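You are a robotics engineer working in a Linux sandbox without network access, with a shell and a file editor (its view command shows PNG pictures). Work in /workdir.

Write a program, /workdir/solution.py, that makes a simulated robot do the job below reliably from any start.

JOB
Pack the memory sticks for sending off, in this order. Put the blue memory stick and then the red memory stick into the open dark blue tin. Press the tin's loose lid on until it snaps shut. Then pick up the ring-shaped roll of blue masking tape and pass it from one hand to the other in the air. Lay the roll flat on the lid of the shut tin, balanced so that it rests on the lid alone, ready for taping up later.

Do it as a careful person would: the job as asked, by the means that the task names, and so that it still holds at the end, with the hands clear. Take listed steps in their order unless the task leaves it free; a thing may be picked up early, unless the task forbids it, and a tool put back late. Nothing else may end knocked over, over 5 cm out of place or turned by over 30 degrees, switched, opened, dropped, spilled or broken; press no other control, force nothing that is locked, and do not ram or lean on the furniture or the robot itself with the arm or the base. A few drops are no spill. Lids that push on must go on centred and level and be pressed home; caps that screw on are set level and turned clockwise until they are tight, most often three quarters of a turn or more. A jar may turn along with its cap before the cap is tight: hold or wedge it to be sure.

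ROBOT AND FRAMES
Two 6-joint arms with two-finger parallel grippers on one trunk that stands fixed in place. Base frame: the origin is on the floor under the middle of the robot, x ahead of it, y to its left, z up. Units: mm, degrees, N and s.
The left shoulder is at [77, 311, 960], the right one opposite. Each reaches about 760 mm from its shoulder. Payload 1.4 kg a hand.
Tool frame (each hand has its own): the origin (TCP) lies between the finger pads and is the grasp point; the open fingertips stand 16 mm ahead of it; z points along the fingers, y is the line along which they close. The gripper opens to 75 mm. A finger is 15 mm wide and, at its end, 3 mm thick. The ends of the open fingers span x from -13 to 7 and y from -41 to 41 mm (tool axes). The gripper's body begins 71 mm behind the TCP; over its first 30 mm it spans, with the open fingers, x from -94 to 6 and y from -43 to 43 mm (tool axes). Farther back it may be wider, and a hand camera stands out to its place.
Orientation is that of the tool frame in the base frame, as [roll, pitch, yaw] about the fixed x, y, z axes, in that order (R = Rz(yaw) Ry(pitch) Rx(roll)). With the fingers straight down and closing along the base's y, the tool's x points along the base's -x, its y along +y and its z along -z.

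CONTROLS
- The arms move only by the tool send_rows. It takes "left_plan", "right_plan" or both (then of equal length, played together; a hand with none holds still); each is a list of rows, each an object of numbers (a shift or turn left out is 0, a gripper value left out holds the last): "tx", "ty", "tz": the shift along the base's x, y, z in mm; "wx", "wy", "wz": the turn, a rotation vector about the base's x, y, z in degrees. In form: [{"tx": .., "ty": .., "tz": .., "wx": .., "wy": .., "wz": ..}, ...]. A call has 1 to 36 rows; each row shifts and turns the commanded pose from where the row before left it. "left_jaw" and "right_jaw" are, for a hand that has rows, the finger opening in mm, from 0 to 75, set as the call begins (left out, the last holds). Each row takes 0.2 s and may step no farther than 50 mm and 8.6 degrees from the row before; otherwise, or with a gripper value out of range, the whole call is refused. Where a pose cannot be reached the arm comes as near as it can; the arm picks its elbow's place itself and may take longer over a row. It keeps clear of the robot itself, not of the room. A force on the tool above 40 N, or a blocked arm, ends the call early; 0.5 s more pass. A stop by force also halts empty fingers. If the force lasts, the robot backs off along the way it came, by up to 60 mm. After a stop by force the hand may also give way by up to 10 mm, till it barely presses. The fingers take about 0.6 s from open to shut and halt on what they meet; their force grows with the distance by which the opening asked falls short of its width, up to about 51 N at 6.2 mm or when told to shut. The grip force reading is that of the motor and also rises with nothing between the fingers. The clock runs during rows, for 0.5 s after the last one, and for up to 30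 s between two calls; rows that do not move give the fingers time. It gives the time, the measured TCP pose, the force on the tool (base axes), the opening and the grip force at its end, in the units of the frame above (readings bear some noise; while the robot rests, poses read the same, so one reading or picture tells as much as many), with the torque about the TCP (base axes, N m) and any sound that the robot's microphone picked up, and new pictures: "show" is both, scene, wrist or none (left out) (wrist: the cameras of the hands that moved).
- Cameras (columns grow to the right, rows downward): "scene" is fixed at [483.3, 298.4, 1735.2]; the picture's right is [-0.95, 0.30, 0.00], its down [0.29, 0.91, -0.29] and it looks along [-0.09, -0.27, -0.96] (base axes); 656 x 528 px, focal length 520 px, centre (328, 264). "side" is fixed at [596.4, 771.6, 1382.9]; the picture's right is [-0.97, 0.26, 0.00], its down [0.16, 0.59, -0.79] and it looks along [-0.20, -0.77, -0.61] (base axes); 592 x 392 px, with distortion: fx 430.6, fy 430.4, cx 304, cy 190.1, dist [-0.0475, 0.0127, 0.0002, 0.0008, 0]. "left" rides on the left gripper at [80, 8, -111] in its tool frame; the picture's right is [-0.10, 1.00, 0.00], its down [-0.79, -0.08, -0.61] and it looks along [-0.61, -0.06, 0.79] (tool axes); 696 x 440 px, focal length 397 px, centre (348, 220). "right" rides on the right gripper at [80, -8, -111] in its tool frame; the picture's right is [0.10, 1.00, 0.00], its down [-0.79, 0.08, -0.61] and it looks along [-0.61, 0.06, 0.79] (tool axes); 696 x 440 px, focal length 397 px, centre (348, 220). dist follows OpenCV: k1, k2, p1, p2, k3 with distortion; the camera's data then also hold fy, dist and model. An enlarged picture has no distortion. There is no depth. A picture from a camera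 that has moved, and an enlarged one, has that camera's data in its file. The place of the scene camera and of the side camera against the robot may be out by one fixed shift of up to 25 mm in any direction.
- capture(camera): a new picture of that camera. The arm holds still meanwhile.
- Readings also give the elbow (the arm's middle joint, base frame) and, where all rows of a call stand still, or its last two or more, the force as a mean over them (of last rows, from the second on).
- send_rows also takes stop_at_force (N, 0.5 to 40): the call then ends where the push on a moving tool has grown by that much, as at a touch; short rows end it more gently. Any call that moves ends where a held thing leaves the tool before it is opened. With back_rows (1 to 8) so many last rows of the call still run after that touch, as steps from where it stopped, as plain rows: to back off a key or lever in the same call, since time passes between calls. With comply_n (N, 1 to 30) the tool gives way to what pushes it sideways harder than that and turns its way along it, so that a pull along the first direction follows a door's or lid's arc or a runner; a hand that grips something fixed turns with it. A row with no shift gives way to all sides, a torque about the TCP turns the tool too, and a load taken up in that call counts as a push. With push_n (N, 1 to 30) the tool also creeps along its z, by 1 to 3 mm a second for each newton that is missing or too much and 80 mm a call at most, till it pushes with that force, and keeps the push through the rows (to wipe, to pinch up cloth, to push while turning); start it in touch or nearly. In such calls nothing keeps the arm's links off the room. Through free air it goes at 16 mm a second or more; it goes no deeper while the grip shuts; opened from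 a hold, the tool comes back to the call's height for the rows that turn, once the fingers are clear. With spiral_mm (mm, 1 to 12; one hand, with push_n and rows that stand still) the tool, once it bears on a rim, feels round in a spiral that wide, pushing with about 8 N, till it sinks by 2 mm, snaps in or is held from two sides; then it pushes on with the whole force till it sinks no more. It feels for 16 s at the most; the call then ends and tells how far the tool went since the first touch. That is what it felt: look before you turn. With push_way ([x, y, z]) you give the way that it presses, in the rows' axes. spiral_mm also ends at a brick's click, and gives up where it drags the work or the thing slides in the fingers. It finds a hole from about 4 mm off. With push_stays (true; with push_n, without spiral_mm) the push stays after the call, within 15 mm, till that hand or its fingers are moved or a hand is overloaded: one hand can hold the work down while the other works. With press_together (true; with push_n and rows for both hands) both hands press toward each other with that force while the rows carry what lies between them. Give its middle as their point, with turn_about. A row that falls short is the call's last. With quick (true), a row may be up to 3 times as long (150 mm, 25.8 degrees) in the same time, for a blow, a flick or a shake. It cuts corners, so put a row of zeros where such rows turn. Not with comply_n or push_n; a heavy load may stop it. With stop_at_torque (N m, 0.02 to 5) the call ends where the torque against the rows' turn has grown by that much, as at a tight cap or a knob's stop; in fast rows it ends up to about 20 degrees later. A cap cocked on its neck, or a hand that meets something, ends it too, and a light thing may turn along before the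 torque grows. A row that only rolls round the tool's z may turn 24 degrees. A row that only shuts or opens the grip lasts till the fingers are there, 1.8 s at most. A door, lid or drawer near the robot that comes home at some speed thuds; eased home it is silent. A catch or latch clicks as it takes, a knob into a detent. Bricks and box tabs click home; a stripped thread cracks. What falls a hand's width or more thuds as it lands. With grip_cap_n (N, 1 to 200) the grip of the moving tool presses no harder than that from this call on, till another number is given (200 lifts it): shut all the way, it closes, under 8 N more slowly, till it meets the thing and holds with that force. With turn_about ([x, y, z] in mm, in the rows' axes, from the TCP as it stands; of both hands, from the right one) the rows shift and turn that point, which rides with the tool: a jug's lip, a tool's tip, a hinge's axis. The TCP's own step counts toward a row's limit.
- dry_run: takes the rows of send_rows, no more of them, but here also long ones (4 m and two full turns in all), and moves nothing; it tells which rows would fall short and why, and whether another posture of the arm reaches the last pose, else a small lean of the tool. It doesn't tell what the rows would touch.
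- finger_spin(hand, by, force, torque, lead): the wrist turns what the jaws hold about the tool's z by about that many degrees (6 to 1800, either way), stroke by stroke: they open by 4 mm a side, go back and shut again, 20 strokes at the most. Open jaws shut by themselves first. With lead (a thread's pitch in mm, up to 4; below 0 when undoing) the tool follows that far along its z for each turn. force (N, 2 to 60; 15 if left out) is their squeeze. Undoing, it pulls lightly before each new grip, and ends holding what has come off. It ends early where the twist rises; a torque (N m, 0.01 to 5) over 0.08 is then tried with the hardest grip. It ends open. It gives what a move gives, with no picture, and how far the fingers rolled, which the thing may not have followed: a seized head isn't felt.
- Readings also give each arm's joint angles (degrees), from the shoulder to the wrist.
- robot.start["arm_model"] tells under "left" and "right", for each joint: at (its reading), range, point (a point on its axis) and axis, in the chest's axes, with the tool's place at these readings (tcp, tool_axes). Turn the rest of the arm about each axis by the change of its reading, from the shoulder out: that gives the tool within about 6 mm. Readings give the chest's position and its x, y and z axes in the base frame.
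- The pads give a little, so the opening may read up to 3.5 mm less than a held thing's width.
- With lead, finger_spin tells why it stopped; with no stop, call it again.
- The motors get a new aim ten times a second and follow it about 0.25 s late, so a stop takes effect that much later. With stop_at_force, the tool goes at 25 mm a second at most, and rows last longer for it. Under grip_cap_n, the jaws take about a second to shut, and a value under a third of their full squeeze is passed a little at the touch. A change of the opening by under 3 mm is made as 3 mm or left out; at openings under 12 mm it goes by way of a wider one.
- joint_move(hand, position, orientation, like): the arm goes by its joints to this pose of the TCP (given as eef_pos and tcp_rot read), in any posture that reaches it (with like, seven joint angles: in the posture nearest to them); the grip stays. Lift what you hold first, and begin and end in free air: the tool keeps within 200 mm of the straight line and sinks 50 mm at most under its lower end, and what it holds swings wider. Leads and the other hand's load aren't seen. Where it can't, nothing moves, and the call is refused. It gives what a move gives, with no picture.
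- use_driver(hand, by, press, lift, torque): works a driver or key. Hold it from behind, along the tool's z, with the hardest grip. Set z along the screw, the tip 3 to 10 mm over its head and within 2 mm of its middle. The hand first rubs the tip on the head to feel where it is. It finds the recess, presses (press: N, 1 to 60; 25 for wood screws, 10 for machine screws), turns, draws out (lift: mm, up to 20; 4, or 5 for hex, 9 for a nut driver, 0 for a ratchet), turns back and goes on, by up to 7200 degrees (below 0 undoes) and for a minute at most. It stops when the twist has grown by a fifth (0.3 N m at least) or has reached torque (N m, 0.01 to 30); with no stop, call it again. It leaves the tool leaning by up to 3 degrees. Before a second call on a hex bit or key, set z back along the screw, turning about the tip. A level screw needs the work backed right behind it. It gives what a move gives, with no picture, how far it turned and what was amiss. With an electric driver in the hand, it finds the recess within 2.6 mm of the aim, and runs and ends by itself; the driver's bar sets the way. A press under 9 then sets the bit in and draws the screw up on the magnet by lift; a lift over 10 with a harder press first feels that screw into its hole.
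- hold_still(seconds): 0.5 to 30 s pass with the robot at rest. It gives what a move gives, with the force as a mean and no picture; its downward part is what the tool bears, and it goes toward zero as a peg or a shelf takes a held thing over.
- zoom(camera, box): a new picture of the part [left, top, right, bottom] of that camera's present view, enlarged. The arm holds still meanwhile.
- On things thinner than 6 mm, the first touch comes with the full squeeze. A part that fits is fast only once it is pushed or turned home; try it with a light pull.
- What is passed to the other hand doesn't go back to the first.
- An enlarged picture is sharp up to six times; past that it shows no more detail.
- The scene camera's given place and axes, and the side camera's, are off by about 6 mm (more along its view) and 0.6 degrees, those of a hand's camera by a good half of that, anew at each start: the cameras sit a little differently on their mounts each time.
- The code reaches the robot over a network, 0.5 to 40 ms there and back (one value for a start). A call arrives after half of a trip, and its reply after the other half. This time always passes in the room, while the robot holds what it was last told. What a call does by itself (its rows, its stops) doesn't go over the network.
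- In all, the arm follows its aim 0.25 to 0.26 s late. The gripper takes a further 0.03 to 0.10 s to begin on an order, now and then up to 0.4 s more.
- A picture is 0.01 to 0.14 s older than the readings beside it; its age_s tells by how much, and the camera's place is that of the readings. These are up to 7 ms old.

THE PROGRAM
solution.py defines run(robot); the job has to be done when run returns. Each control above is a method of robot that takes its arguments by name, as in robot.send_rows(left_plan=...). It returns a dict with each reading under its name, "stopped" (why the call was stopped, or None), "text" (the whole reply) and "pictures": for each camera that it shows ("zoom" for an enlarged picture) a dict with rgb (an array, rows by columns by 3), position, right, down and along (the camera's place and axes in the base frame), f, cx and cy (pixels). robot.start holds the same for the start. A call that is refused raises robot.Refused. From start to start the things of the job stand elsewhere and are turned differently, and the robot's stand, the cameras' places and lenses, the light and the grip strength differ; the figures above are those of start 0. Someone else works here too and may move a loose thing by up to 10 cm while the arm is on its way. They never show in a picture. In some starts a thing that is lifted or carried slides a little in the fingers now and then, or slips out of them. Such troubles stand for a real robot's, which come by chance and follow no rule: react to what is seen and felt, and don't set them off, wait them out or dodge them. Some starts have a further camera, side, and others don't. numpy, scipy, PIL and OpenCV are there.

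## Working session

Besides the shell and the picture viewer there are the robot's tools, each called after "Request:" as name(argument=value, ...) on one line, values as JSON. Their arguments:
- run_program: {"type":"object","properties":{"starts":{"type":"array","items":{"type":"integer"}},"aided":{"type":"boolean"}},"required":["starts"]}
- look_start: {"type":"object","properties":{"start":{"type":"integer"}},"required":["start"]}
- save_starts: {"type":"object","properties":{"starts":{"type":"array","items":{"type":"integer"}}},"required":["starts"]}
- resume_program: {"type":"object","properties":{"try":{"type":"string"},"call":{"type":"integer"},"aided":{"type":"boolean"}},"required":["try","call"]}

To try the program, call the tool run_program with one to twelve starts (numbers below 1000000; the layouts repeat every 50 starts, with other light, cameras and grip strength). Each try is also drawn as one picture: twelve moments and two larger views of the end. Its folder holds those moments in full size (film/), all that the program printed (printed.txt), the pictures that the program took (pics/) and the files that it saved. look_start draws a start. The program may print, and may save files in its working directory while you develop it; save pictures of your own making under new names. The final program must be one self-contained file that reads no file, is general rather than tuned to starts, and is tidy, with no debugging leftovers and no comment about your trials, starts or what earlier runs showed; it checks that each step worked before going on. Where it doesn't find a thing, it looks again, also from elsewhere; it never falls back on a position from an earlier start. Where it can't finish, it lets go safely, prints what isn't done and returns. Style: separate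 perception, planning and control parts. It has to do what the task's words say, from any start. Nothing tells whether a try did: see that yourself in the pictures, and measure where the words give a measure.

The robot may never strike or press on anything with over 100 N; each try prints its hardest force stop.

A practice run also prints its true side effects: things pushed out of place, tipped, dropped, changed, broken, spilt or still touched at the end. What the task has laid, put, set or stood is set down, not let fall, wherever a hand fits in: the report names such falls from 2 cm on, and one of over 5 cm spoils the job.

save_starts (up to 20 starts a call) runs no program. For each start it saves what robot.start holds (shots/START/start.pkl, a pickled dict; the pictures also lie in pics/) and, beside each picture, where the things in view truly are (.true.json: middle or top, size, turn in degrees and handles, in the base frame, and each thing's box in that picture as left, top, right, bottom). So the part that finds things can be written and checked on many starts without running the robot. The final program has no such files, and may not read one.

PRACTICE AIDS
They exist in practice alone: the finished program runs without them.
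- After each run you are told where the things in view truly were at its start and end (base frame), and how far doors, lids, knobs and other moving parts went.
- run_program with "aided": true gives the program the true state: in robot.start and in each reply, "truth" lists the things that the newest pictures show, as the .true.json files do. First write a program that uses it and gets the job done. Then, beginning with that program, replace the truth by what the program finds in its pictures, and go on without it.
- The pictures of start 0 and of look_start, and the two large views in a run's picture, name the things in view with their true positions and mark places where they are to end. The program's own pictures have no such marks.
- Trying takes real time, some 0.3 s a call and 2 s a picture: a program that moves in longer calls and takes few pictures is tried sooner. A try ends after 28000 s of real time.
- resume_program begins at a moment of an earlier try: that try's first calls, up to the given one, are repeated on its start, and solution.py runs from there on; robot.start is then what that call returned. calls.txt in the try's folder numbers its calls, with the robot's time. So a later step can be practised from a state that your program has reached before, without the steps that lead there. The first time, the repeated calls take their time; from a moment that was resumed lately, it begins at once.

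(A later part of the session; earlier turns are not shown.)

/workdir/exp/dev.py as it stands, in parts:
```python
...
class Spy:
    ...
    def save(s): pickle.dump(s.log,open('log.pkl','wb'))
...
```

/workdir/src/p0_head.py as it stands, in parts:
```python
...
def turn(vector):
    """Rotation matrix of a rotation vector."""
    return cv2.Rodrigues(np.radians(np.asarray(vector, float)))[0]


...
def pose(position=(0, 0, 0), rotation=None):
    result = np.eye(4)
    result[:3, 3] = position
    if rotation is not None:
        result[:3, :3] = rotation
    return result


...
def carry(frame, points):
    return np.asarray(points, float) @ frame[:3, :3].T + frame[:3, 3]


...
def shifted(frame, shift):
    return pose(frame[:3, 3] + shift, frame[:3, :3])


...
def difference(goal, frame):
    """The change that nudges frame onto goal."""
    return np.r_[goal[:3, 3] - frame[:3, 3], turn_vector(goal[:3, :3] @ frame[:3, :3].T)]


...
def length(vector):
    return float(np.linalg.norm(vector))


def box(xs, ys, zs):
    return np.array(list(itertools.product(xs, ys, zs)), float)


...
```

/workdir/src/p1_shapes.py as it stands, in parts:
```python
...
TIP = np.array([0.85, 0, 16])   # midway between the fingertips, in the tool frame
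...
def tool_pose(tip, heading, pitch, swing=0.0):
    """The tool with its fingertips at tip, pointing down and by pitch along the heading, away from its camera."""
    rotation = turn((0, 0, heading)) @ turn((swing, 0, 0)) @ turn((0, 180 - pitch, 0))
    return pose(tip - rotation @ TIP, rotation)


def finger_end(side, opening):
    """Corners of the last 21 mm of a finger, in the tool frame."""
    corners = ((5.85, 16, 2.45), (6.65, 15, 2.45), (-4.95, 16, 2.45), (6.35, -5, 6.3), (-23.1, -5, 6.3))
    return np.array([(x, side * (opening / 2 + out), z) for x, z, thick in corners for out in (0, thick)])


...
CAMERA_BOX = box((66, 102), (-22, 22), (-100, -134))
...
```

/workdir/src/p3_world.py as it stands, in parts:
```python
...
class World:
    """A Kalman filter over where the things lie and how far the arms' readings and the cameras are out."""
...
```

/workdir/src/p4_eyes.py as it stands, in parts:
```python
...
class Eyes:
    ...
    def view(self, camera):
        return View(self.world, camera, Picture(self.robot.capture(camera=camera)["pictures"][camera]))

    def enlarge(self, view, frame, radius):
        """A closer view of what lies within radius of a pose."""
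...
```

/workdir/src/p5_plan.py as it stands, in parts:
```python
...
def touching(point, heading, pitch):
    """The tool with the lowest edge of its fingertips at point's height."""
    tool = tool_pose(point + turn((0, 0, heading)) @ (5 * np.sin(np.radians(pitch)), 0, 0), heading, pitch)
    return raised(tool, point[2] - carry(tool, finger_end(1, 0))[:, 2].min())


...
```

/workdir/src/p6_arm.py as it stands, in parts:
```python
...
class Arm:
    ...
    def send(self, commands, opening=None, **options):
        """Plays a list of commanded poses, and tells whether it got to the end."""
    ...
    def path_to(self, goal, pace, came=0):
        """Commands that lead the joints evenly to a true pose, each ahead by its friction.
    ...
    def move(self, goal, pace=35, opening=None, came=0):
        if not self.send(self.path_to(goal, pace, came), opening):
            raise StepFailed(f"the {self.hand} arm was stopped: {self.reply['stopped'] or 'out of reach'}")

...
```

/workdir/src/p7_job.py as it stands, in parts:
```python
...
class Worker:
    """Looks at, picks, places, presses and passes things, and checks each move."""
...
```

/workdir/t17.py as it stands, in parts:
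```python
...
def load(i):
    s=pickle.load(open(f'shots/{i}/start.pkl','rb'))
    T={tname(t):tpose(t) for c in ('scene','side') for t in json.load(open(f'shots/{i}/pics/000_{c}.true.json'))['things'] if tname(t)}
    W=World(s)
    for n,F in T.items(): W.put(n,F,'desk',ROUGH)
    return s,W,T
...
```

```bash
cd /workdir && cat src/p2_find.py && cat exp/dev2.py && cat bd.sh bf.sh o.sh && cat t18.py t17.py t24.py && ls runs | tail -20
```

```text
# ======================================================================================
# Perception: finding things roughly
# ======================================================================================

@dataclass
class Sighting:
    frame: np.ndarray
    score: float


class TopView:
    """A picture's colour maps as seen from straight above, on a level plane."""

    def __init__(self, picture, camera, hidden, area, z, cell):
        (x0, x1), (y0, y1) = area
        self.x, self.y = np.meshgrid(np.arange(x0, x1, cell), np.arange(y0, y1, cell))
        self.eye, self.z, self.cell = camera[:3, 3], z, cell
        points = carry(inverse(camera), np.dstack([self.x, self.y, np.full_like(self.x, z)]))
        grid = (picture.project(points) - 0.5).astype(np.float32)
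        self.seen = cv2.remap((hidden == 0).astype(np.float32), grid, None, cv2.INTER_NEAREST)
        self.seen[points[..., 2] < 30] = 0
        self.maps = {name: cv2.remap(values, grid, None, cv2.INTER_LINEAR)
                     for name, values in picture.maps.items()}

    def evidence(self, name, on_desk):
        """For each region of a thing's pattern: its weight and a map from -1 (against) to 1 (for)."""
        maps = self.maps
        own = maps[SHAPES[name].colour]
        if name == "roll":
            return {"face": (0.55, 2 * own - 1), "around": (0.3, 1 - 2 * own), "bore": (0.15, 1 - 2 * own)}
        around = maps["wood"] - own if on_desk else 1 - 2 * own
        if name in ("lid", "shut tin"):
            face = 1 - 2 * (maps["wood"] + maps["red"] + maps["blue"])
            return {"face": (0.3, face), "band": (0.4, 2 * maps["red"] - 1), "around": (0.3, around)}
        if name == "tin":
            return {"face": (0.55, own + maps["red"] - maps["wood"]), "around": (0.45, around)}
        stroke = np.ones((int(3 / self.cell) * 2 + 1,) * 2, np.uint8)
        writing = cv2.morphologyEx(maps["light"], cv2.MORPH_TOPHAT, stroke)
        return {"face": (0.4, 2 * own - 1), "label": (0.2, np.minimum(6 * writing, 1) - 2 * maps["wood"]),
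                "plug": (0.1, 1 - 2 * (maps["wood"] + maps["red"] + maps["cool"])),
                "around": (0.3, maps["wood"] - maps["red"] - maps["tape"] if on_desk else around)}

    def pattern(self, name, yaw, smear):
        """Masks of a thing's regions; smear is where its foot shows against its top."""
        size_x, size_y, _ = SHAPES[name].size
        half = int((np.hypot(size_x, size_y) / 2 + 8 + length(smear)) / self.cell)
        x, y = np.meshgrid(*[np.arange(-half, half + 1) * self.cell] * 2)
        cos, sin = np.cos(np.radians(yaw)), np.sin(np.radians(yaw))

        def local(part):
            dx, dy = x - part * smear[0], y - part * smear[1]
            return cos * dx + sin * dy, cos * dy - sin * dx

        def edge(u, v):
            if "stick" in name:
                return np.minimum(outside_by(u - 6, v, 44, 18, 2), outside_by(u + 22, v, 12, 12, 1))
            return outside_by(u, v, size_x, size_y, SHAPES[name].radius)

        u, v = local(0)
        top = edge(u, v)
        whole = np.min([edge(*local(part)) for part in (0, 0.5, 1)], axis=0)
        regions = {"face": top < -1, "around": (whole > 1.5) & (whole < 7)}
        if name == "roll":
            regions["face"] &= top > -14
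            regions["bore"] = (top < -17) & (top > -26)
        elif name in ("lid", "shut tin"):
            band = outside_by(u + 32.7, v, 14.5, 48, 0)
            regions["band"] = band < -1
            regions["face"] &= band > 2
        elif name == "tin":
            regions["face"] &= top > -12
        else:
            regions["label"] = outside_by(u - 6, v, 32, 8, 0) < 0
            regions["plug"] = regions["face"] & (u < -18)
            regions["face"] &= (u > -15) & ~regions["label"]
        return regions

    def search(self, name, allowed, count=1, on_desk=True):
        """The best places of a thing whose top lies in this plane, best first."""
        shape = SHAPES[name]
        height = shape.size[2]
        middle = np.array([self.x.mean(), self.y.mean()])
        smear = (self.eye[:2] - middle) * height / max(self.eye[2] - self.z + height, 30)
        evidence = {region: (weight, (np.clip(values, -1, 1) * self.seen).astype(np.float32))
                    for region, (weight, values) in self.evidence(name, on_desk).items()}
        yaws = np.arange(0, shape.period, 10.0) if shape.period else np.zeros(1)
        scores = []
        for yaw in yaws:
            means = {region: cv2.filter2D(evidence[region][1], -1, mask.astype(np.float32) / max(mask.sum(), 1),
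                                          borderType=cv2.BORDER_CONSTANT)
                     for region, mask in self.pattern(name, yaw, smear).items()}
            total = sum(evidence[region][0] * mean for region, mean in means.items())
            scores.append(0.7 * total + 0.3 * np.minimum(means["face"], means["around"]))
        scores = np.array(scores)
        peaks = np.where(allowed(self.x, self.y), scores.max(0), -1)
        sightings = []
        for _ in range(count):
            row, column = np.unravel_index(peaks.argmax(), peaks.shape)
            x, y, k = self.x[row, column], self.y[row, column], scores[:, row, column].argmax()
            before, best, after = scores[[k - 1, k, (k + 1) % len(yaws)], row, column]
            yaw = yaws[k] + 5 * (before - after) / min(before - 2 * best + after, -1e-6)
            sightings.append(Sighting(flat_pose(x, y, self.z - height, yaw), float(peaks[row, column])))
            peaks[np.hypot(self.x - x, self.y - y) < 40] = -1
        return sightings


import pickle, sys, time, traceback
np.set_printoptions(precision=1,suppress=True,linewidth=170)
class Spy:
    def __init__(s,robot):
        s.r=robot; s.start=robot.start; s.Refused=robot.Refused; s.log=[dict(robot.start,call='start')]; s.truth={}; s.n=0; s.see(robot.start); s.clock=0
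    def see(s,rep):
        for t in rep.get('truth') or []:
            k={'tin':'tin','tin lid':'lid','masking tape':'roll'}.get(t['name'])
            if k: s.truth[k]=t
        st=[t for t in rep.get('truth') or [] if t['name']=='memory stick']
        if st: s.truth['sticks']=st
    def __getattr__(s,name):
        f=getattr(s.r,name)
        def g(**kw):
            rep=f(**kw); s.n+=1; s.log.append({k:v for k,v in dict(rep,call=name,args=kw).items() if k!='pictures'}); s.see(rep); s.clock=rep.get('clock',s.clock)
            if 'pictures' in rep and rep['pictures']: s.last_pictures=rep['pictures']
            extra=[l for l in rep['text'].split('\n') if not l.startswith(('left_','right_','clock','chest','left joints','right joints'))] if name!='capture' and name!='zoom' else []
            if extra: print('   #',s.n,' / '.join(extra)[:400])
            return rep
        return g
def desc(F): return f"{F[:3,3]} yaw {yaw_of(F):.1f} tilt {tilt_of(F):.1f}"
SPY=None
def patch(cls,name):
    def deco(f):
        old=getattr(cls,name); setattr(cls,name,lambda self,*a,**k:f(old,self,*a,**k))
    return deco
def truth_of(name,F):
    T=SPY.truth; ts=T.get('sticks',[]) if 'stick' in name else [T[name.replace('shut tin','lid')]] if name.replace('shut tin','lid') in T else []
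    if not ts: return ''
    c=carry(F,(0,0,18.5 if name=='shut tin' else SHAPES[name].size[2]/2)); t=min(ts,key=lambda t:length(c-t['centre']))
    return f" ERR {c-t['centre']} {wrap(yaw_of(F)-t['yaw']-(90 if 'stick' in name else 0),180) if name!='roll' else 0:.0f}"
@patch(View,'fit')
def _(old,self,*a,**k):
    f=old(self,*a,**k); self.fits=getattr(self,'fits',[])+[f]; return f
@patch(View,'measure')
def _(old,self,name,radius=0):
    W=self.world; self.fits=[]; v0=W.view_of(name,self.camera)(None); sh=self.shows(name)
    snap=pickle.dumps({k:v for k,v in W.__dict__.items() if k!='kinematics'})
    ok=old(self,name,radius); d=difference(W.view_of(name,self.camera)(None),v0)
    pickle.dump((snap,self.camera,SPY.last_pictures,name,radius),open(f'm{SPY.n:03d}_{name.replace(" ","_")}.pkl','wb'))
    print(f"    {SPY.n} {self.camera[0]} {name}@{W.bearer(name)} {'ok' if ok else 'NO'} sh{sh:.1f}",' '.join(f'{f.support:.2f}/{f.count}' for f in self.fits),f"d{length(d[:3]):.1f}/{length(d[3:]):.1f}",desc(W.frame(name) if W.bearer(name)=='desk' else W.on_bearer(name)),truth_of(name,W.frame(name)))
    return ok
@patch(View,'measure_fingers')
def _(old,self):
    ok=old(self)
    if not ok: print('    ',SPY.n,'fingers NO')
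    return ok
@patch(Eyes,'find')
def _(old,self,name,view,guesses=()):
    ok=old(self,name,view,guesses); print('  find',SPY.n,view.camera,name,desc(self.world.frame(name)) if ok else 'NO',self.world.bearer(name)); return ok
@patch(Planner,'next_transfer')
def _(old,self,names):
    t=old(self,names); print(f"PLAN #{SPY.n} t={SPY.clock:.0f} {t.hand} {t.name} -> {t.bearer} {desc(t.goal)} pitch {np.degrees(np.arcsin(-t.grip.tool[2,0])):.0f} open {t.grip.opening} merit {t.merit:.0f}",t.then.grip.style if t.then else ''); return t
@patch(Worker,'home_in')
def _(old,self,arm,goal,name,*a):
    old(self,arm,goal,name,*a); print('  homed',SPY.n,difference(goal(),arm.tool))
@patch(Worker,'come_down')
def _(old,self,arm,goal,name,*a):
    try: old(self,arm,goal,name,*a)
    finally:
        try: print('  down',SPY.n,difference(goal(),arm.tool),'F',arm.reply[arm.hand+'_contact_force'])
        except KeyError: pass
@patch(Arm,'set_jaw')
def _(old,self,opening,**k):
    old(self,opening,**k); print('  jaw',SPY.n,self.hand,opening,'->',self.opening,'grip',self.reply[self.hand+'_gripper_force'],'F',self.reply[self.hand+'_contact_force'])
@patch(Arm,'push_down')
def _(old,self,force):
    ok=old(self,force); T=SPY.truth; print('  push',SPY.n,force,self.tool[:3,3],'F',self.reply[self.hand+'_contact_force'],*[(T[k]['centre'],T[k]['foot_top_z'][0]) for k in ('tin','lid') if k in T]); return ok
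@patch(Job,'check')
def _(old,self,name):
    print('FINISH',SPY.n,name); old(self,name)
def run(robot):
    global SPY
    real=sys.stdout; sys.stdout=open('out.txt','w'); SPY=Spy(robot); t0=time.time()
    try: main(SPY)
    except Exception: traceback.print_exc(file=sys.stdout)
    finally:
        pickle.dump(SPY.log,open('log.pkl','wb')); print('END calls',SPY.n,'clock',SPY.clock,'real',round(time.time()-t0)); sys.stdout.flush()
        print(''.join(l[:150] for l in open('out.txt') if l.startswith(('Trouble','Not done','END','Traceback'))),file=real)
def main(robot): Job(robot).run()
#!/bin/bash
# dev build: job + logging (+ optional exp file);  bf.sh = final build
cd /workdir; cat src/p[0-7]*.py exp/dev2.py ${1:+exp/$1.py} > solution.py; python3 -c "import solution"
#!/bin/bash
cd /workdir; cat src/p[0-7]*.py > solution.py; python3 -c "import solution"
#!/bin/bash
# o.sh run pattern before after : context of a pattern in the dev log
grep -v "fingers NO" runs/$1/out.txt | sed -E 's/( [01]\.[0-9]{2}\/[0-9]+){3}(( [01]\.[0-9]{2}\/[0-9]+)+)/&/; s/([01]\.[0-9]{2})\/[0-9]+ ([01]\.)/\1 \2/g; s/([01]\.[0-9]{2})\/[0-9]+ ([01]\.)/\1 \2/g; s/  +/ /g' | cut -c1-170 | grep -B${3:-8} -A${4:-0} -E "${2:-Trouble}"
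from t17 import *
def gd(t): return f"{t.hand[0]}:{t.name}->{t.bearer} p{pitch(t.grip)}"
for i in map(int,sys.argv[1:]) if sys.argv[1:] else range(30):
    s,W,T=load(i); P=Planner(W); out=[]; t0=time.time(); todo=list(BEARERS)
    V=View(W,'scene',Picture(s['pictures']['scene'])); 
    d=[]
    for n in ('roll','tin'):
        f=V.fit(n,V.sight(n,45).frame); W.put(n,T[n],'desk',[.1]*6); W.absorb(W.view_of(n,'scene'),f)
    P.is_free=Eyes(None,W).free_desk(V)
    for k in range(8):
        if not todo: break
        try: t=P.next_transfer(todo)
        except StepFailed as e: out.append(str(e)); break
        if t.then:
            R=W.frame('desk')@t.goal; a=R@t.grip.tool; b=R@TURN_OVER@t.then.grip.tool
            out.append(f"pass {t.hand[0]} {t.grip.style} {t.then.grip.style} at {R[0,3]:.0f} az{np.degrees(np.arctan2(R[1,2],R[0,2])):.0f} sl {W.slack(t.hand,a):.0f} {W.slack(t.then.hand,b):.0f} lay {P.ease(t.then.hand,W.frame('shut tin')@t.then.goal@t.then.grip.tool):.0f}"); break
        G=W.frame(t.bearer)@t.goal
        if t.bearer=='desk': out.append(gd(t)+f" {difference(G,W.frame(t.name))[[0,1,5]].round()}")
        else: todo.remove(t.name); out.append(t.hand[0]+str(pitch(t.grip)))
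        W.put(t.name,G,t.bearer,[.1]*6)
        if t.name=='lid' and t.bearer=='tin':
            F=W.frame('tin'); W.forget('tin'); W.put('shut tin',F,'desk',ROUGH)
    print(i,' | '.join(out),f'{time.time()-t0:.1f}s')
import pickle,sys,json,time
for f in ('p0_head','p1_shapes','p2_find','p3_world','p4_eyes','p5_plan'): exec(open(f'src/{f}.py').read())
np.set_printoptions(precision=1,suppress=True,linewidth=170)
def tname(t):
    n=t['name']
    if n=='memory stick': return 'blue stick' if t['centre'][1]>0 else 'red stick'
    return {'tin':'tin','tin lid':'lid','masking tape':'roll'}.get(n)
def tpose(t): return flat_pose(*t['centre'][:2],750,t['yaw']+(90 if t['name']=='memory stick' else 0))
def load(i):
    s=pickle.load(open(f'shots/{i}/start.pkl','rb'))
    T={tname(t):tpose(t) for c in ('scene','side') for t in json.load(open(f'shots/{i}/pics/000_{c}.true.json'))['things'] if tname(t)}
    W=World(s)
    for n,F in T.items(): W.put(n,F,'desk',ROUGH)
    return s,W,T
def pitch(g): return round(np.degrees(np.arcsin(-g.tool[2,0])))
if __name__=='__main__':
  for i in range(30):
    s,W,T=load(i); P=Planner(W); L=P.layout(); out=[]; t0=time.time()
    for n in ('blue stick','red stick','lid'):
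        t=P.onto_tin(n,L,1.5)
        if t:
            G=L['tin']@t.goal; out.append(f"{t.hand[0]} p{pitch(t.grip):3d} e{P.ease(t.hand,L[n]@t.grip.tool):3.0f}/{P.ease(t.hand,G@t.grip.tool):3.0f} m{t.merit:3.0f}"); L[n]=G
        else: out.append('-'*20)
    L=P.layout(); h=P.holds('tin',L,HANDS,4); r=P.holds('roll',L,HANDS,4)
    print(f"{i:2d} {T['tin'][0,3]:.0f} {T['tin'][1,3]:4.0f} {yaw_of(T['tin']):4.0f}",' | '.join(out),'tin',(h[0][1][0],h[0][2].width,round(h[0][0])) if h else None,'roll',(r[0][1][0],pitch(r[0][2]),round(r[0][0])) if r else None,f'{time.time()-t0:.1f}')
import sys,os,re
sys.argv=['x']
exec(open('rp.py').read().split("if __name__")[0])
np.set_printoptions(precision=2)
out=[]
for run in ('014_start0','015_start0','015_start1','015_start7'):
    L=pickle.load(open(f'runs/{run}/log.pkl','rb'))
    for f in sorted(glob.glob(f'runs/{run}/m*_tin.pkl')):
        n=int(os.path.basename(f)[1:4])
        if 'shut' in f or not os.path.exists(f.replace('_tin','_lid')): continue
        V,name,r=loadm(run,n,'tin'); W=V.world; P=V.picture
        T={t['name']:t for t in L[n]['truth']}
        if 'tin lid' not in T or 'tin' not in T: continue
        cam=W.camera(V.camera); lid=W.frame('lid')
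        lc=np.array(T['tin lid']['centre']); lc[2]=np.mean(T['tin lid']['foot_top_z'])
        tc=np.array(T['tin']['centre']); tc[2]=758.5
        est=W.frame('tin'); pos=carry(lid,(0,0,1.5))+turn((0,0,wrap(yaw_of(est)-T['tin']['yaw'],180)))@(tc-lc)-(0,0,8.5)
        F=pose(pos,est[:3,:3]); view=inverse(cam)@F; hid=V.hidden('tin'); s=''
        V.measure('tin',r); after=W.frame('tin'); rel=inverse(F)@W.frame('tin'); rel[:3,3]-=F[:3,:3].T@(W.frame('lid')-lid)[:3,3]
        eye=inverse(view)[:3,3]; sx=np.sign(eye[0])
        res=[]
        for k,(pts,across,kind,colour,sp) in enumerate(thing_lines(P,'tin',view)):
            px=P.project(carry(view,pts)); sh=P.shows(px,hid)
            for part,sel in (('near',(pts[:,0]*sx>43)&(abs(pts[:,1])<18)),('far',(pts[:,0]*sx<-43)&(abs(pts[:,1])<18)),('side',abs(pts[:,0])<36)):
                m=sh&sel
                if m.sum()>=5:
                    t,fd=P.seek(px[m],across[m],12,kind,colour)
                    if fd.sum()>=4:
                        d=((t-px[m])*across[m]).sum(1)[fd]*carry(view,pts[m])[fd,2]/P.focal[0]; s+=f' {["bord","rim","foot"][k]}-{part} {np.median(d):.1f}'
        print(run[-6:],n,'eye',(eye*(sx,1,1)).round().astype(int),'est-true',rel[:3,3]*(sx,1,1),s)
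004_start7
005_start2
006_start2
007_start0
008_start0
008_start15
008_start2
009_start0
010_start0
011_start12
011_start25
011_start26
011_start4
011_start7
012_start0
013_start0
014_start0
015_start0
015_start1
015_start7
```

View /workdir/start0/pics/000_side.png

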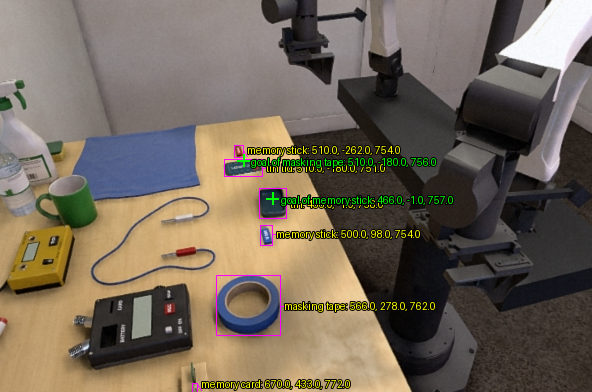

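```bash
cd /workdir && ls runs/015_start0 | grep -v "^m[0-9]" ; ls runs/015_start0/film; python3 -c "
from t17 import *
s,W,T=load(0); k=W.kinematics['left']; print(k.limits,k.wrist,k.links,k.base,k.shoulder,k.crook,k.sign)
k=W.kinematics['right']; print(k.limits,k.wrist,k.sign)
"; cat runs/015_start0/printed.txt | head -30
```

```text
calls.txt
film
film.png
log.pkl
out.txt
pics
printed.txt
solution.py
00_0s.png
01_27s.png
02_45s.png
03_73s.png
04_99s.png
05_118s.png
06_154s.png
07_182s.png
08_229s.png
09_285s.png
10_338s.png
11_401s.png
[[-148.  173.]
 [ -88.  118.]
 [   2.  175.]
 [ -88.   88.]
 [   2.  178.]
 [-118.  118.]] [ -44.    -0.  -166.2] (264.00564387906564, 252.22898326718922, 74.01029467251608) [ 60.1 300.1   0. ] [ 19.9   0.  960. ] 13.764417395644983 -1.0
[[-148.  173.]
 [ -88.  118.]
 [   2.  175.]
 [ -88.   88.]
 [   2.  178.]
 [-118.  118.]] [ -43.9    0.  -166.3] 1.0
Trouble: the right hand could not be lined up with the tin.
END calls 232 clock 401.0 real 413
```

View /workdir/runs/015_start0/film/10_338s.png

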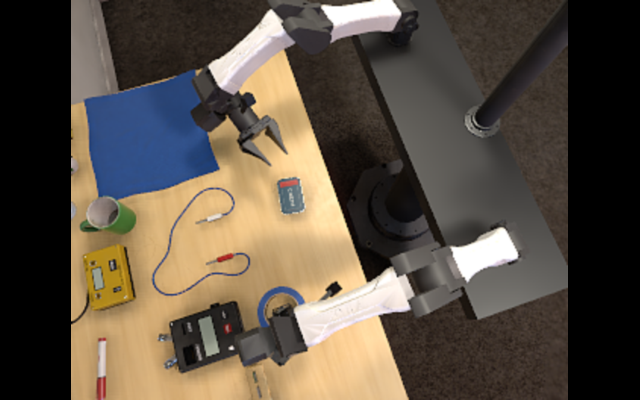

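```bash
cd /workdir && cat > t25.py <<'EOF'
from t17 import *
def parts(opening):
    fs=[finger_end(s,opening) for s in (-1,1)]
    for s in (-1,1):
        cs=((6.4,-5,6.3),(-23.1,-5,6.3),(7,-45,14),(-65,-45,14),(7,-72,18),(-94,-72,18))
        fs.append(np.array([(x,s*(opening/2+o),z) for x,z,t in cs for o in (0,t)]))
    return fs+[box((6,-94),(-43,43),(-71,-101)),box((-10,-78),(-34,34),(-101,-200)),CAMERA_BOX,box((-10,70),(-12,12),(-110,-135))]
def pts(opening):
    bl=[sh*p[:,None]+(1-sh)*p for p in parts(opening) for sh in (0.1,0.2,0.3,0.4,0.5)]
    return np.unique(np.vstack([b.reshape(-1,3) for b in bl]).round(),axis=0)
PT=pts(36)
def g(angle,side,pitch): return touching(turn((0,0,angle))@(47,0,8),angle-90*side,pitch)
if __name__=='__main__':
  ps=(-30,-20,-10,0,10,20,30,38)
  for s2 in (1,-1):
   for d in (120,150,180,210,240):
    if s2==1 and d>180: continue
    print('side2',s2,'delta',d)
    for p1 in ps:
        t=cKDTree(carry(g(0,1,p1),PT))
        print(f'{p1:4d}',' '.join(f'{t.query(carry(g(d,s2,p2),PT))[0].min():3.0f}' for p2 in ps))
EOF
python3 t25.py
```

```text
side2 1 delta 120
 -30  20  12   2   1   3   4   3  12
 -20   2   3   2   1   3   2   1  10
 -10   2   1   1   2   1   1   4  16
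   0   1   1   1   1   1   0   2   3
  10   1   1   1   1   0   1   1   1
  20   0   0   1   1   1   1   1   1
  30   1   1   1   1   1   0   1   2
  38   1   0   1   0   1   1   1   1
side2 1 delta 150
 -30  39  30  19  19  20  16  15  21
 -20  26   6   7   7   9   3  11  17
 -10   3   3   2   1   2   1  11  14
   0   1   2   2   1   2   5   5   5
  10   1   2   0   0   2   3   2   5
  20   1   1   1   2   1   1   2   4
  30   1   1   1   1   2   1   1   3
  38   1   1   1   1   1   1   0   2
side2 1 delta 180
 -30  44  42  36  33  20   9   8   8
 -20  42  36  33  20   9   8   8   8
 -10  36  33  20   9   8   8   8   8
   0  33  20   9   8   8   8   8   8
  10  20   9   8   8   8   8   8   8
  20   9   8   8   8   8   8   8   8
  30   8   8   8   8   8   8   8   8
  38   8   8   8   8   8   8   8   8
side2 -1 delta 120
 -30  11  10  10  20  15   1   3   1
 -20  10   0   1   1   1   2   3   3
 -10  10   1   0   1   1   1   1   1
   0  20   1   1   0   0   0   1   1
  10  15   1   1   0   0   1   1   1
  20   1   2   1   0   1   0   0   1
  30   3   3   1   1   1   0   0   1
  38   1   3   1   1   1   1   1   0
side2 -1 delta 150
 -30  27  26  26  27  27  19  19  19
 -20  26  19  18  18  20  12   8   7
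 -10  26  18   7   7   9  13   3   2
   0  27  18   7   0   2   5   2   1
  10  27  20   9   2   0   1   2   1
  20  19  12  13   5   1   0   1   0
  30  19   8   3   2   2   1   0   1
  38  19   7   2   1   1   0   1   0
side2 -1 delta 180
 -30   8   8   8   8   8  10  21  29
 -20   8   8   8   8   8   8  10  20
 -10   8   8   8   8   8   8   8  10
   0   8   8   8   8   8   8   8   8
  10   8   8   8   8   8   8   8   8
  20  10   8   8   8   8   8   8   8
  30  21  10   8   8   8   8   8   8
  38  29  20  10   8   8   8   8   8
side2 -1 delta 210
 -30   0   0   1   1   1   2   7  17
 -20   0   0   0   1   1   1   2   8
 -10   1   0   0   1   1   1   2   5
   0   1   1   1   0   0   2   1   4
  10   1   1   1   0   0   2   1   2
  20   2   1   1   2   2   0   1   2
  30   7   2   2   1   1   1   0   3
  38  17   8   5   4   2   2   3   0
side2 -1 delta 240
 -30   0   1   0   1   1   1   2   5
 -20   1   0   1   0   2   0   1   2
 -10   0   1   0   1   1   1   1   2
   0   1   0   1   0   1   0   1   2
  10   1   2   1   1   0   0   2   1
  20   1   0   1   0   0   0   1   1
  30   2   1   1   1   2   1   0   2
  38   5   2   2   2   1   1   2   0
```

```bash
cd /workdir && cat > exp/e20.py <<'EOF'
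def main(robot):
    W=World(robot.start)
    def rows(a,goals):
        out=[]
        for g in goals:
            d=difference(g,a); a=g
            out.append(dict(zip(("tx","ty","tz","wx","wy","wz"),map(float,d))))
        return out
    first=True
    for name,hl,hr,pl,pr,sw in (('side',0,0,20,20,0),('side',0,0,0,0,0),('side',0,0,20,20,4),('side',0,0,20,20,8),('side',0,0,20,20,12),('sciss',0,0,35,5,0),('sciss',0,0,35,5,6),('yaw',-12,12,25,25,0),('yaw',-12,12,25,25,6),('yaw',12,-12,10,10,6)):
        ds=np.r_[120,np.arange(74,20,-2.)]
        L=[tool_pose(np.array([450,d,850.]),hl,pl,-sw) for d in ds]; R=[tool_pose(np.array([450,-d,850.]),hr,pr,sw) for d in ds]
        rep=robot.r.dry_run(left_plan=rows(W.readings['left'],L),right_plan=rows(W.readings['right'],R),left_jaw=40,right_jaw=40)
        if first: print({k:v for k,v in rep.items() if k!='text'}); first=False
        print(name,hl,pl,pr,sw,'wrist y',carry(L[1],W.kinematics['left'].wrist)[1].round(),rep['text'][:500])
EOF
./bd.sh e20
```

```text
(no output)
```

Request:
run_program(starts=[0], aided=true)

```text
start 0: the program ran to its end; ended at 0 s after 10 calls; force stops 0; side effects: none; picture: runs/016_start0/film.png
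truly, at the start (base frame, mm): memory stick middle [500.0, 98.0, 754.0], turned 0.0 degrees; tin middle [466.0, -1.0, 758.0], turned 84.0 degrees; memory stick middle [510.0, -262.0, 754.0], turned 0.0 degrees; masking tape middle [566.0, 278.0, 762.0], turned -128.0 degrees; tin lid middle [510.0, -180.0, 751.0], turned 0.0 degrees; memory card middle [670.0, 467.0, 772.0], turned -90.0 degrees; memory card middle [670.0, 501.0, 772.0], turned -90.0 degrees; memory card middle [670.0, 433.0, 772.0], turned -90.0 degrees
truly, at the end (base frame, mm): memory stick middle [500.0, 98.0, 754.0], turned 0.0 degrees; tin middle [466.0, -1.0, 758.0], turned 84.0 degrees; memory stick middle [510.0, -262.0, 754.0], turned 0.0 degrees; masking tape middle [566.0, 278.0, 762.0], turned -128.0 degrees; tin lid middle [510.0, -180.0, 751.0], turned 0.0 degrees; memory card middle [670.0, 467.0, 772.0], turned -90.0 degrees; memory card middle [670.0, 501.0, 772.0], turned -90.0 degrees; memory card middle [670.0, 433.0, 772.0], turned -90.0 degrees
END calls 0 clock 0 real 3
```

```bash
cd /workdir && cat runs/016_start0/out.txt
```

```text
{'stopped': None, 'every row is in reach': '', 'truth': [{'name': 'memory stick', 'centre': [500.0, 98.0, 754.0], 'size': [18.0, 8.0, 56.0], 'yaw': 0.0, 'tilt': 90, 'foot_top_z': [750.0, 758.0]}, {'name': 'tin', 'centre': [466.0, -1.0, 758.0], 'size': [94.0, 59.0, 17.0], 'yaw': 84.0, 'tilt': 0, 'foot_top_z': [750.0, 767.0]}, {'name': 'memory stick', 'centre': [510.0, -262.0, 754.0], 'size': [18.0, 8.0, 56.0], 'yaw': 0.0, 'tilt': 90, 'foot_top_z': [750.0, 758.0]}, {'name': 'masking tape', 'centre': [566.0, 278.0, 762.0], 'size': [112.0, 112.0, 25.0], 'yaw': -128.0, 'tilt': 0, 'foot_top_z': [750.0, 775.0]}, {'name': 'tin lid', 'centre':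 [510.0, -180.0, 751.0], 'size': [96.0, 61.0, 3.0], 'yaw': 0.0, 'tilt': 0, 'foot_top_z': [750.0, 753.0]}, {'name': 'memory card', 'centre': [670.0, 467.0, 772.0], 'size': [24.0, 2.0, 32.0], 'yaw': -90.0, 'tilt': 0, 'foot_top_z': [756.0, 788.0]}, {'name': 'memory card', 'centre': [670.0, 501.0, 772.0], 'size': [24.0, 2.0, 32.0], 'yaw': -90.0, 'tilt': 0, 'foot_top_z': [756.0, 788.0]}, {'name': 'memory card', 'centre': [670.0, 433.0, 772.0], 'size': [24.0, 2.0, 32.0], 'yaw': -90.0, 'tilt': 0, 'foot_top_z': [756.0, 788.0]}], 'pictures': {}}
side 0 20 20 0 wrist y 74.0 every row is in reach
side 0 0 0 0 wrist y 74.0 every row is in reach
side 0 20 20 4 wrist y 87.0 every row is in reach
side 0 20 20 8 wrist y 100.0 every row is in reach
side 0 20 20 12 wrist y 113.0 every row is in reach
sciss 0 35 5 0 wrist y 74.0 every row is in reach
sciss 0 35 5 6 wrist y 92.0 every row is in reach
yaw -12 25 25 0 wrist y 82.0 every row is in reach
yaw -12 25 25 6 wrist y 100.0 every row is in reach
yaw 12 10 10 6 wrist y 96.0 every row is in reach
END calls 0 clock 0 real 3
```

```bash
cd /workdir && cat > exp/e21.py <<'EOF'
def main(robot):
    w=Worker(robot); W=w.world; L,R=w.arms['left'],w.arms['right']
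    for name,hl,hr,pl,pr,sw in (('side',0,0,20,20,0),('side',0,0,20,20,7),('sciss',0,0,35,5,0)):
        L.move(tool_pose(np.array([450,120,850.]),hl,pl,-sw),opening=36); R.move(tool_pose(np.array([450,-120,850.]),hr,pr,sw),opening=36)
        L.move(tool_pose(np.array([450,47,850.]),hl,pl,-sw))
        for d in (85,70,62,56,50,45,40,35,30):
            g=tool_pose(np.array([450,-d,850.]),hr,pr,sw)
            ok=R.send(R.path_to(g,10))
            print(name,sw,'sep',47+d,ok,'miss',difference(g,R.tool),'Ltip',carry(L.tool,TIP),'F',R.reply['right_contact_force'],R.reply['left_contact_force'])
            if d in (50,) or not ok:
                v=w.eyes.view('side'); w.eyes.enlarge(v,pose((450,0,930)),130); v=w.eyes.view('scene'); w.eyes.enlarge(v,pose((450,0,930)),130)
            if not ok or length(difference(g,R.tool)[:3])>7: break
EOF
./bd.sh e21
```

```text
(no output)
```

Request:
run_program(starts=[0], aided=true)

```text
start 0: the program ran to its end; ended at 34 s after 26 calls; force stops 0; side effects: none; picture: runs/017_start0/film.png
truly, at the start (base frame, mm): memory stick middle [500.0, 98.0, 754.0], turned 0.0 degrees; tin middle [466.0, -1.0, 758.0], turned 84.0 degrees; memory stick middle [510.0, -262.0, 754.0], turned 0.0 degrees; masking tape middle [566.0, 278.0, 762.0], turned -128.0 degrees; tin lid middle [510.0, -180.0, 751.0], turned 0.0 degrees; memory card middle [670.0, 467.0, 772.0], turned -90.0 degrees; memory card middle [670.0, 501.0, 772.0], turned -90.0 degrees; memory card middle [670.0, 433.0, 772.0], turned -90.0 degrees
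truly, at the end (base frame, mm): memory stick middle [500.0, 98.0, 754.0], turned 0.0 degrees; tin middle [466.0, -1.0, 758.0], turned 84.0 degrees; memory stick middle [510.0, -262.0, 754.0], turned 0.0 degrees; masking tape middle [566.0, 278.0, 762.0], turned -128.0 degrees; tin lid middle [510.0, -180.0, 751.0], turned 0.0 degrees; patch lead plug middle [685.0, 0.0, 756.0], turned -112.0 degrees; patch lead plug middle [685.0, 110.0, 756.0], turned 112.0 degrees; patch lead middle [724.0, 57.0, 753.0]; field recorder stop key middle [700.0, 246.0, 790.0], slid to -0.0 (shut 0.0, open 2.0); recorder level wheel middle [720.0, 216.0, 771.0], turned to 135.0 degrees (shut 0.0, open 270.0); field recorder record key middle [700.0, 278.0, 790.0], slid to -0.0 (shut 0.0, open 2.0); recorder power switch middle [702.0, 322.0, 792.0], slid to 0.0 (shut 0.0, open 8.0); top pedestal drawer middle [623.0, -120.0, 503.0], slid to 0.0 (shut 0.0, open 455.0); field recorder middle [768.0, 280.0, 769.0], turned -90.0 degrees; microfibre cloth middle [786.0, -284.0, 753.0], its own corners [[616.0, -450.0, 753.0], [940.0, -452.0, 753.0], [948.0, -129.0, 754.0], [625.0, -127.0, 753.0]], 100% lying open; memory card middle [670.0, 399.0, 772.0], turned -90.0 degrees
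truly, parts that move: field recorder stop key slides from 0 (shut) to 2 (open) mm: -0 at the start, -0 to -0 on the way, -0 at the end; recorder level wheel turns from 0 (shut) to 270 (open) degrees: 135 at the start, 135 to 135 on the way, 135 at the end; field recorder record key slides from 0 (shut) to 2 (open) mm: -0 at the start, -0 to -0 on the way, -0 at the end; recorder power switch slides from 0 (shut) to 8 (open) mm: 0 at the start, 0 to 0 on the way, 0 at the end; top pedestal drawer slides from 0 (shut) to 455 (open) mm: 0 at the start, 0 to 0 on the way, 0 at the end
END calls 26 clock 33.9 real 32
```

```bash
cd /workdir && cut -c1-260 runs/017_start0/out.txt; ls runs/017_start0/pics | grep png
```

```text
   # 4 right hand out of reach, approached as far as the arm can: row 6 (row 6: the arm would meet the other arm; short by 8.0 mm and 0.0 degrees)
side 0 sep 132 False miss [ 0.3 14.2  1.7  0.4 -0.5 -0.4] Ltip [448.7  45.1 849.5] F [-4.1, -3.8, 0.0] [-4.7, 3.9, -1.0]
side 7 sep 132 True miss [-0.8 -1.5  2.4  0.1 -0.4  0.5] Ltip [448.9  45.7 850.1] F [-2.1, -2.2, -0.5] [-4.0, 2.8, -0.1]
side 7 sep 117 True miss [ 0.3 -1.1  3.   0.2 -0.6  0.4] Ltip [448.9  45.7 850.1] F [-3.5, -2.4, 0.9] [-3.1, 4.2, -0.6]
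side 7 sep 109 True miss [-0.6 -2.4 -1.5 -0.1  0.2  0.4] Ltip [449.   45.6 850.1] F [-1.6, -1.4, 0.8] [-3.7, 2.7, -0.6]
side 7 sep 103 True miss [ 0.  -0.1  2.6  0.2 -0.4 -0.1] Ltip [449.   45.6 850.1] F [-3.7, -1.9, -0.6] [-3.5, 3.7, -0.8]
   # 16 right hand out of reach, approached as far as the arm can: row 3 (row 3: the arm would meet the other arm; short by 3.0 mm and 0.0 degrees)
side 7 sep 97 False miss [ 0.   5.8  2.5  0.2 -0.4 -0.1] Ltip [449.2  45.6 850.3] F [-3.5, -3.2, -0.7] [-3.8, 1.5, -0.2]
sciss 0 sep 132 True miss [ 0.3 -3.3  2.6 -0.1 -0.4 -0.1] Ltip [449.9  46.  848.4] F [-4.7, -3.6, -1.2] [-3.7, 3.5, 0.0]
sciss 0 sep 117 True miss [ 0.4 -3.4  2.6  0.1 -0.6 -0.3] Ltip [449.9  46.  848.4] F [-5.3, -3.1, 0.0] [-2.4, 3.2, 0.4]
sciss 0 sep 109 True miss [-4.4 -5.8 -2.7 -0.7  1.1 -0.2] Ltip [450.   45.9 848.5] F [-0.3, -1.4, -0.7] [-3.1, 2.4, 0.2]
END calls 26 clock 33.9 real 32
000_left.png
000_right.png
000_scene.png
000_side.png
007_side.png
008_zoom.png
009_scene.png
010_zoom.png
021_side.png
022_zoom.png
023_scene.png
024_zoom.png
```

```bash
cd /workdir && python3 -c "
from PIL import Image
ims=[Image.open(f'runs/017_start0/pics/{n}_zoom.png').convert('RGB') for n in ('008','010','022','024')]
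W=1100;o=Image.new('RGB',(W,800))
for k,i in enumerate(ims):
    i.thumbnail((550,400)); o.paste(i,((k%2)*550,(k//2)*400))
o.save('/tmp/a.png')"
```

```text
(no output)
```

View /tmp/a.png

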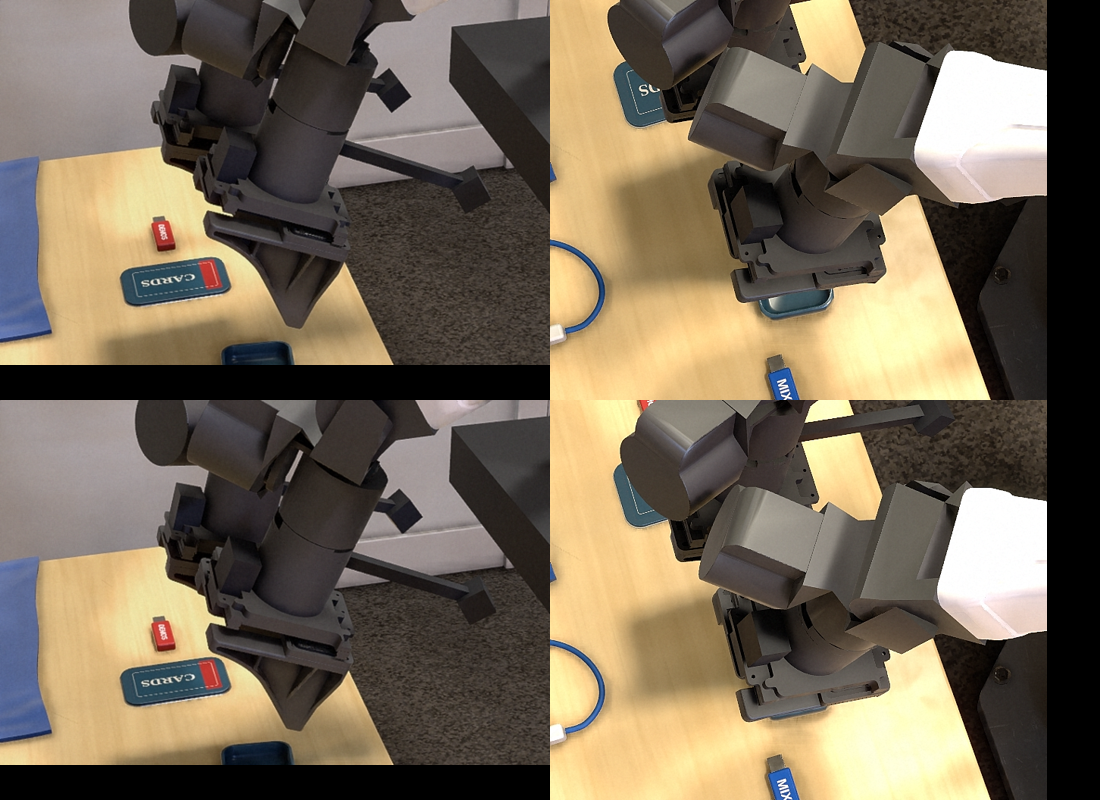

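```bash
cd /workdir && cat > exp/e21.py <<'EOF'
import re
def main(robot):
    w=Worker(robot); W=w.world; L,R=w.arms['left'],w.arms['right']
    for name,hl,hr,pl,pr,sw in (('sciss',0,0,35,5,0),('sciss',0,0,35,5,6),('sciss',0,0,10,30,6),('sciss',0,0,10,30,9),('side',0,0,20,20,11),('sciss',0,0,0,36,4),('sciss',0,0,20,30,9)):
        R.move(tool_pose(np.array([450,-120,850.]),hr,pr,sw),opening=36); L.move(tool_pose(np.array([450,60,850.]),hl,pl,-sw),opening=36)
        L.move(tool_pose(np.array([450,47,850.]),hl,pl,-sw)); R.move(tool_pose(np.array([450,-95,850.]),hr,pr,sw))
        c=R.command; ok=R.send([shifted(c,(0,3*k,0)) for k in range(1,30)],stop_at_force=14)
        a,b=W.readings['left'],W.readings['right']
        print(name,pl,pr,sw,ok,'sep',carry(a,TIP)-carry(b,TIP),'wrists',length(carry(a,W.kinematics['left'].wrist)-carry(b,W.kinematics['left'].wrist)),'F',R.reply['right_contact_force'],R.reply['left_contact_force'])
EOF
./bd.sh e21
```

```text
(no output)
```

Request:
run_program(starts=[0], aided=true)

```text
start 0: the program ran to its end; ended at 86 s after 35 calls; force stops 0; side effects: none; picture: runs/018_start0/film.png
truly, at the start (base frame, mm): memory stick middle [500.0, 98.0, 754.0], turned 0.0 degrees; tin middle [466.0, -1.0, 758.0], turned 84.0 degrees; memory stick middle [510.0, -262.0, 754.0], turned 0.0 degrees; masking tape middle [566.0, 278.0, 762.0], turned -128.0 degrees; tin lid middle [510.0, -180.0, 751.0], turned 0.0 degrees; memory card middle [670.0, 467.0, 772.0], turned -90.0 degrees; memory card middle [670.0, 501.0, 772.0], turned -90.0 degrees; memory card middle [670.0, 433.0, 772.0], turned -90.0 degrees
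truly, at the end (base frame, mm): memory stick middle [500.0, 98.0, 754.0], turned 0.0 degrees; tin middle [466.0, -1.0, 758.0], turned 84.0 degrees; memory stick middle [510.0, -262.0, 754.0], turned 0.0 degrees; masking tape middle [566.0, 278.0, 762.0], turned -128.0 degrees; tin lid middle [510.0, -180.0, 751.0], turned 0.0 degrees; patch lead plug middle [685.0, 0.0, 756.0], turned -112.0 degrees; patch lead plug middle [685.0, 110.0, 756.0], turned 112.0 degrees; patch lead middle [724.0, 57.0, 753.0]; field recorder stop key middle [700.0, 246.0, 790.0], slid to -0.0 (shut 0.0, open 2.0); recorder level wheel middle [720.0, 216.0, 771.0], turned to 135.0 degrees (shut 0.0, open 270.0); field recorder record key middle [700.0, 278.0, 790.0], slid to -0.0 (shut 0.0, open 2.0); recorder power switch middle [702.0, 322.0, 792.0], slid to 0.0 (shut 0.0, open 8.0); field recorder middle [768.0, 280.0, 769.0], turned -90.0 degrees; top pedestal drawer middle [623.0, -120.0, 503.0], slid to 0.0 (shut 0.0, open 455.0); microfibre cloth middle [786.0, -284.0, 753.0], its own corners [[616.0, -450.0, 753.0], [940.0, -452.0, 753.0], [948.0, -129.0, 754.0], [625.0, -127.0, 753.0]], 100% lying open; memory card middle [670.0, 399.0, 772.0], turned -90.0 degrees
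truly, parts that move: top pedestal drawer slides from 0 (shut) to 455 (open) mm: 0 at the start, 0 to 0 on the way, 0 at the end; recorder level wheel turns from 0 (shut) to 270 (open) degrees: 135 at the start, 135 to 135 on the way, 135 at the end; field recorder stop key slides from 0 (shut) to 2 (open) mm: -0 at the start, -0 to -0 on the way, -0 at the end; field recorder record key slides from 0 (shut) to 2 (open) mm: -0 at the start, -0 to -0 on the way, -0 at the end; recorder power switch slides from 0 (shut) to 8 (open) mm: 0 at the start, 0 to 0 on the way, 0 at the end
END calls 35 clock 85.7 real 72
```

```bash
cd /workdir && cut -c1-260 runs/018_start0/out.txt
```

```text
   # 5 right hand out of reach, approached as far as the arm can: row 18 (row 18: the arm would meet the other arm; short by 3.0 mm and 0.0 degrees)
sciss 35 5 0 False sep [ 0.5 88.4 -1.3] wrists 130.7103862186378 F [-7.0, -6.0, -0.5] [-2.8, 3.3, -0.1]
   # 10 stopped in row 28 (right hand): the force on the tool changed by as much as was asked (hand on the other arm); the commanded pose now lies on the row's line, as far along as the tool got
sciss 35 5 6 False sep [ 1.7 69.2  3.2] wrists 141.94384765725042 F [4.1, 2.4, 1.0] [0.9, 0.2, 0.3]
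   # 15 right hand out of reach, approached as far as the arm can: row 23 (row 23: the arm would meet the other arm; short by 3.0 mm and 0.0 degrees)
sciss 10 30 6 False sep [-2.5 76.3 -2. ] wrists 132.72060396778397 F [-1.9, -3.0, 0.4] [-4.2, 2.8, -0.5]
   # 20 right hand out of reach, approached as far as the arm can: row 29 (row 29: the arm would meet the other arm; short by 3.0 mm and 0.0 degrees)
sciss 10 30 9 False sep [-0.9 61.7  4.7] wrists 131.55545236571126 F [-3.4, -4.3, 0.8] [-3.7, 3.2, -1.1]
   # 25 right hand out of reach, approached as far as the arm can: row 24 (row 24: the arm would meet the other arm; short by 3.0 mm and 0.0 degrees)
side 20 20 11 False sep [-1.1 73.3  1.5] wrists 145.73279587921252 F [-4.4, -3.6, 0.3] [-4.0, 3.0, -0.6]
sciss 0 36 4 True sep [ 0.5 77.5  3.3] wrists 144.1695741198956 F [-3.8, -6.6, 0.6] [-3.8, 4.8, -0.2]
   # 35 right hand out of reach, approached as far as the arm can: row 24 (row 24: the arm would meet the other arm; short by 3.0 mm and 0.0 degrees)
sciss 20 30 9 False sep [-0.2 78.2  2.1] wrists 135.85324401841052 F [-3.3, -4.6, -0.2] [-3.8, 2.9, -0.7]
END calls 35 clock 85.7 real 72
```

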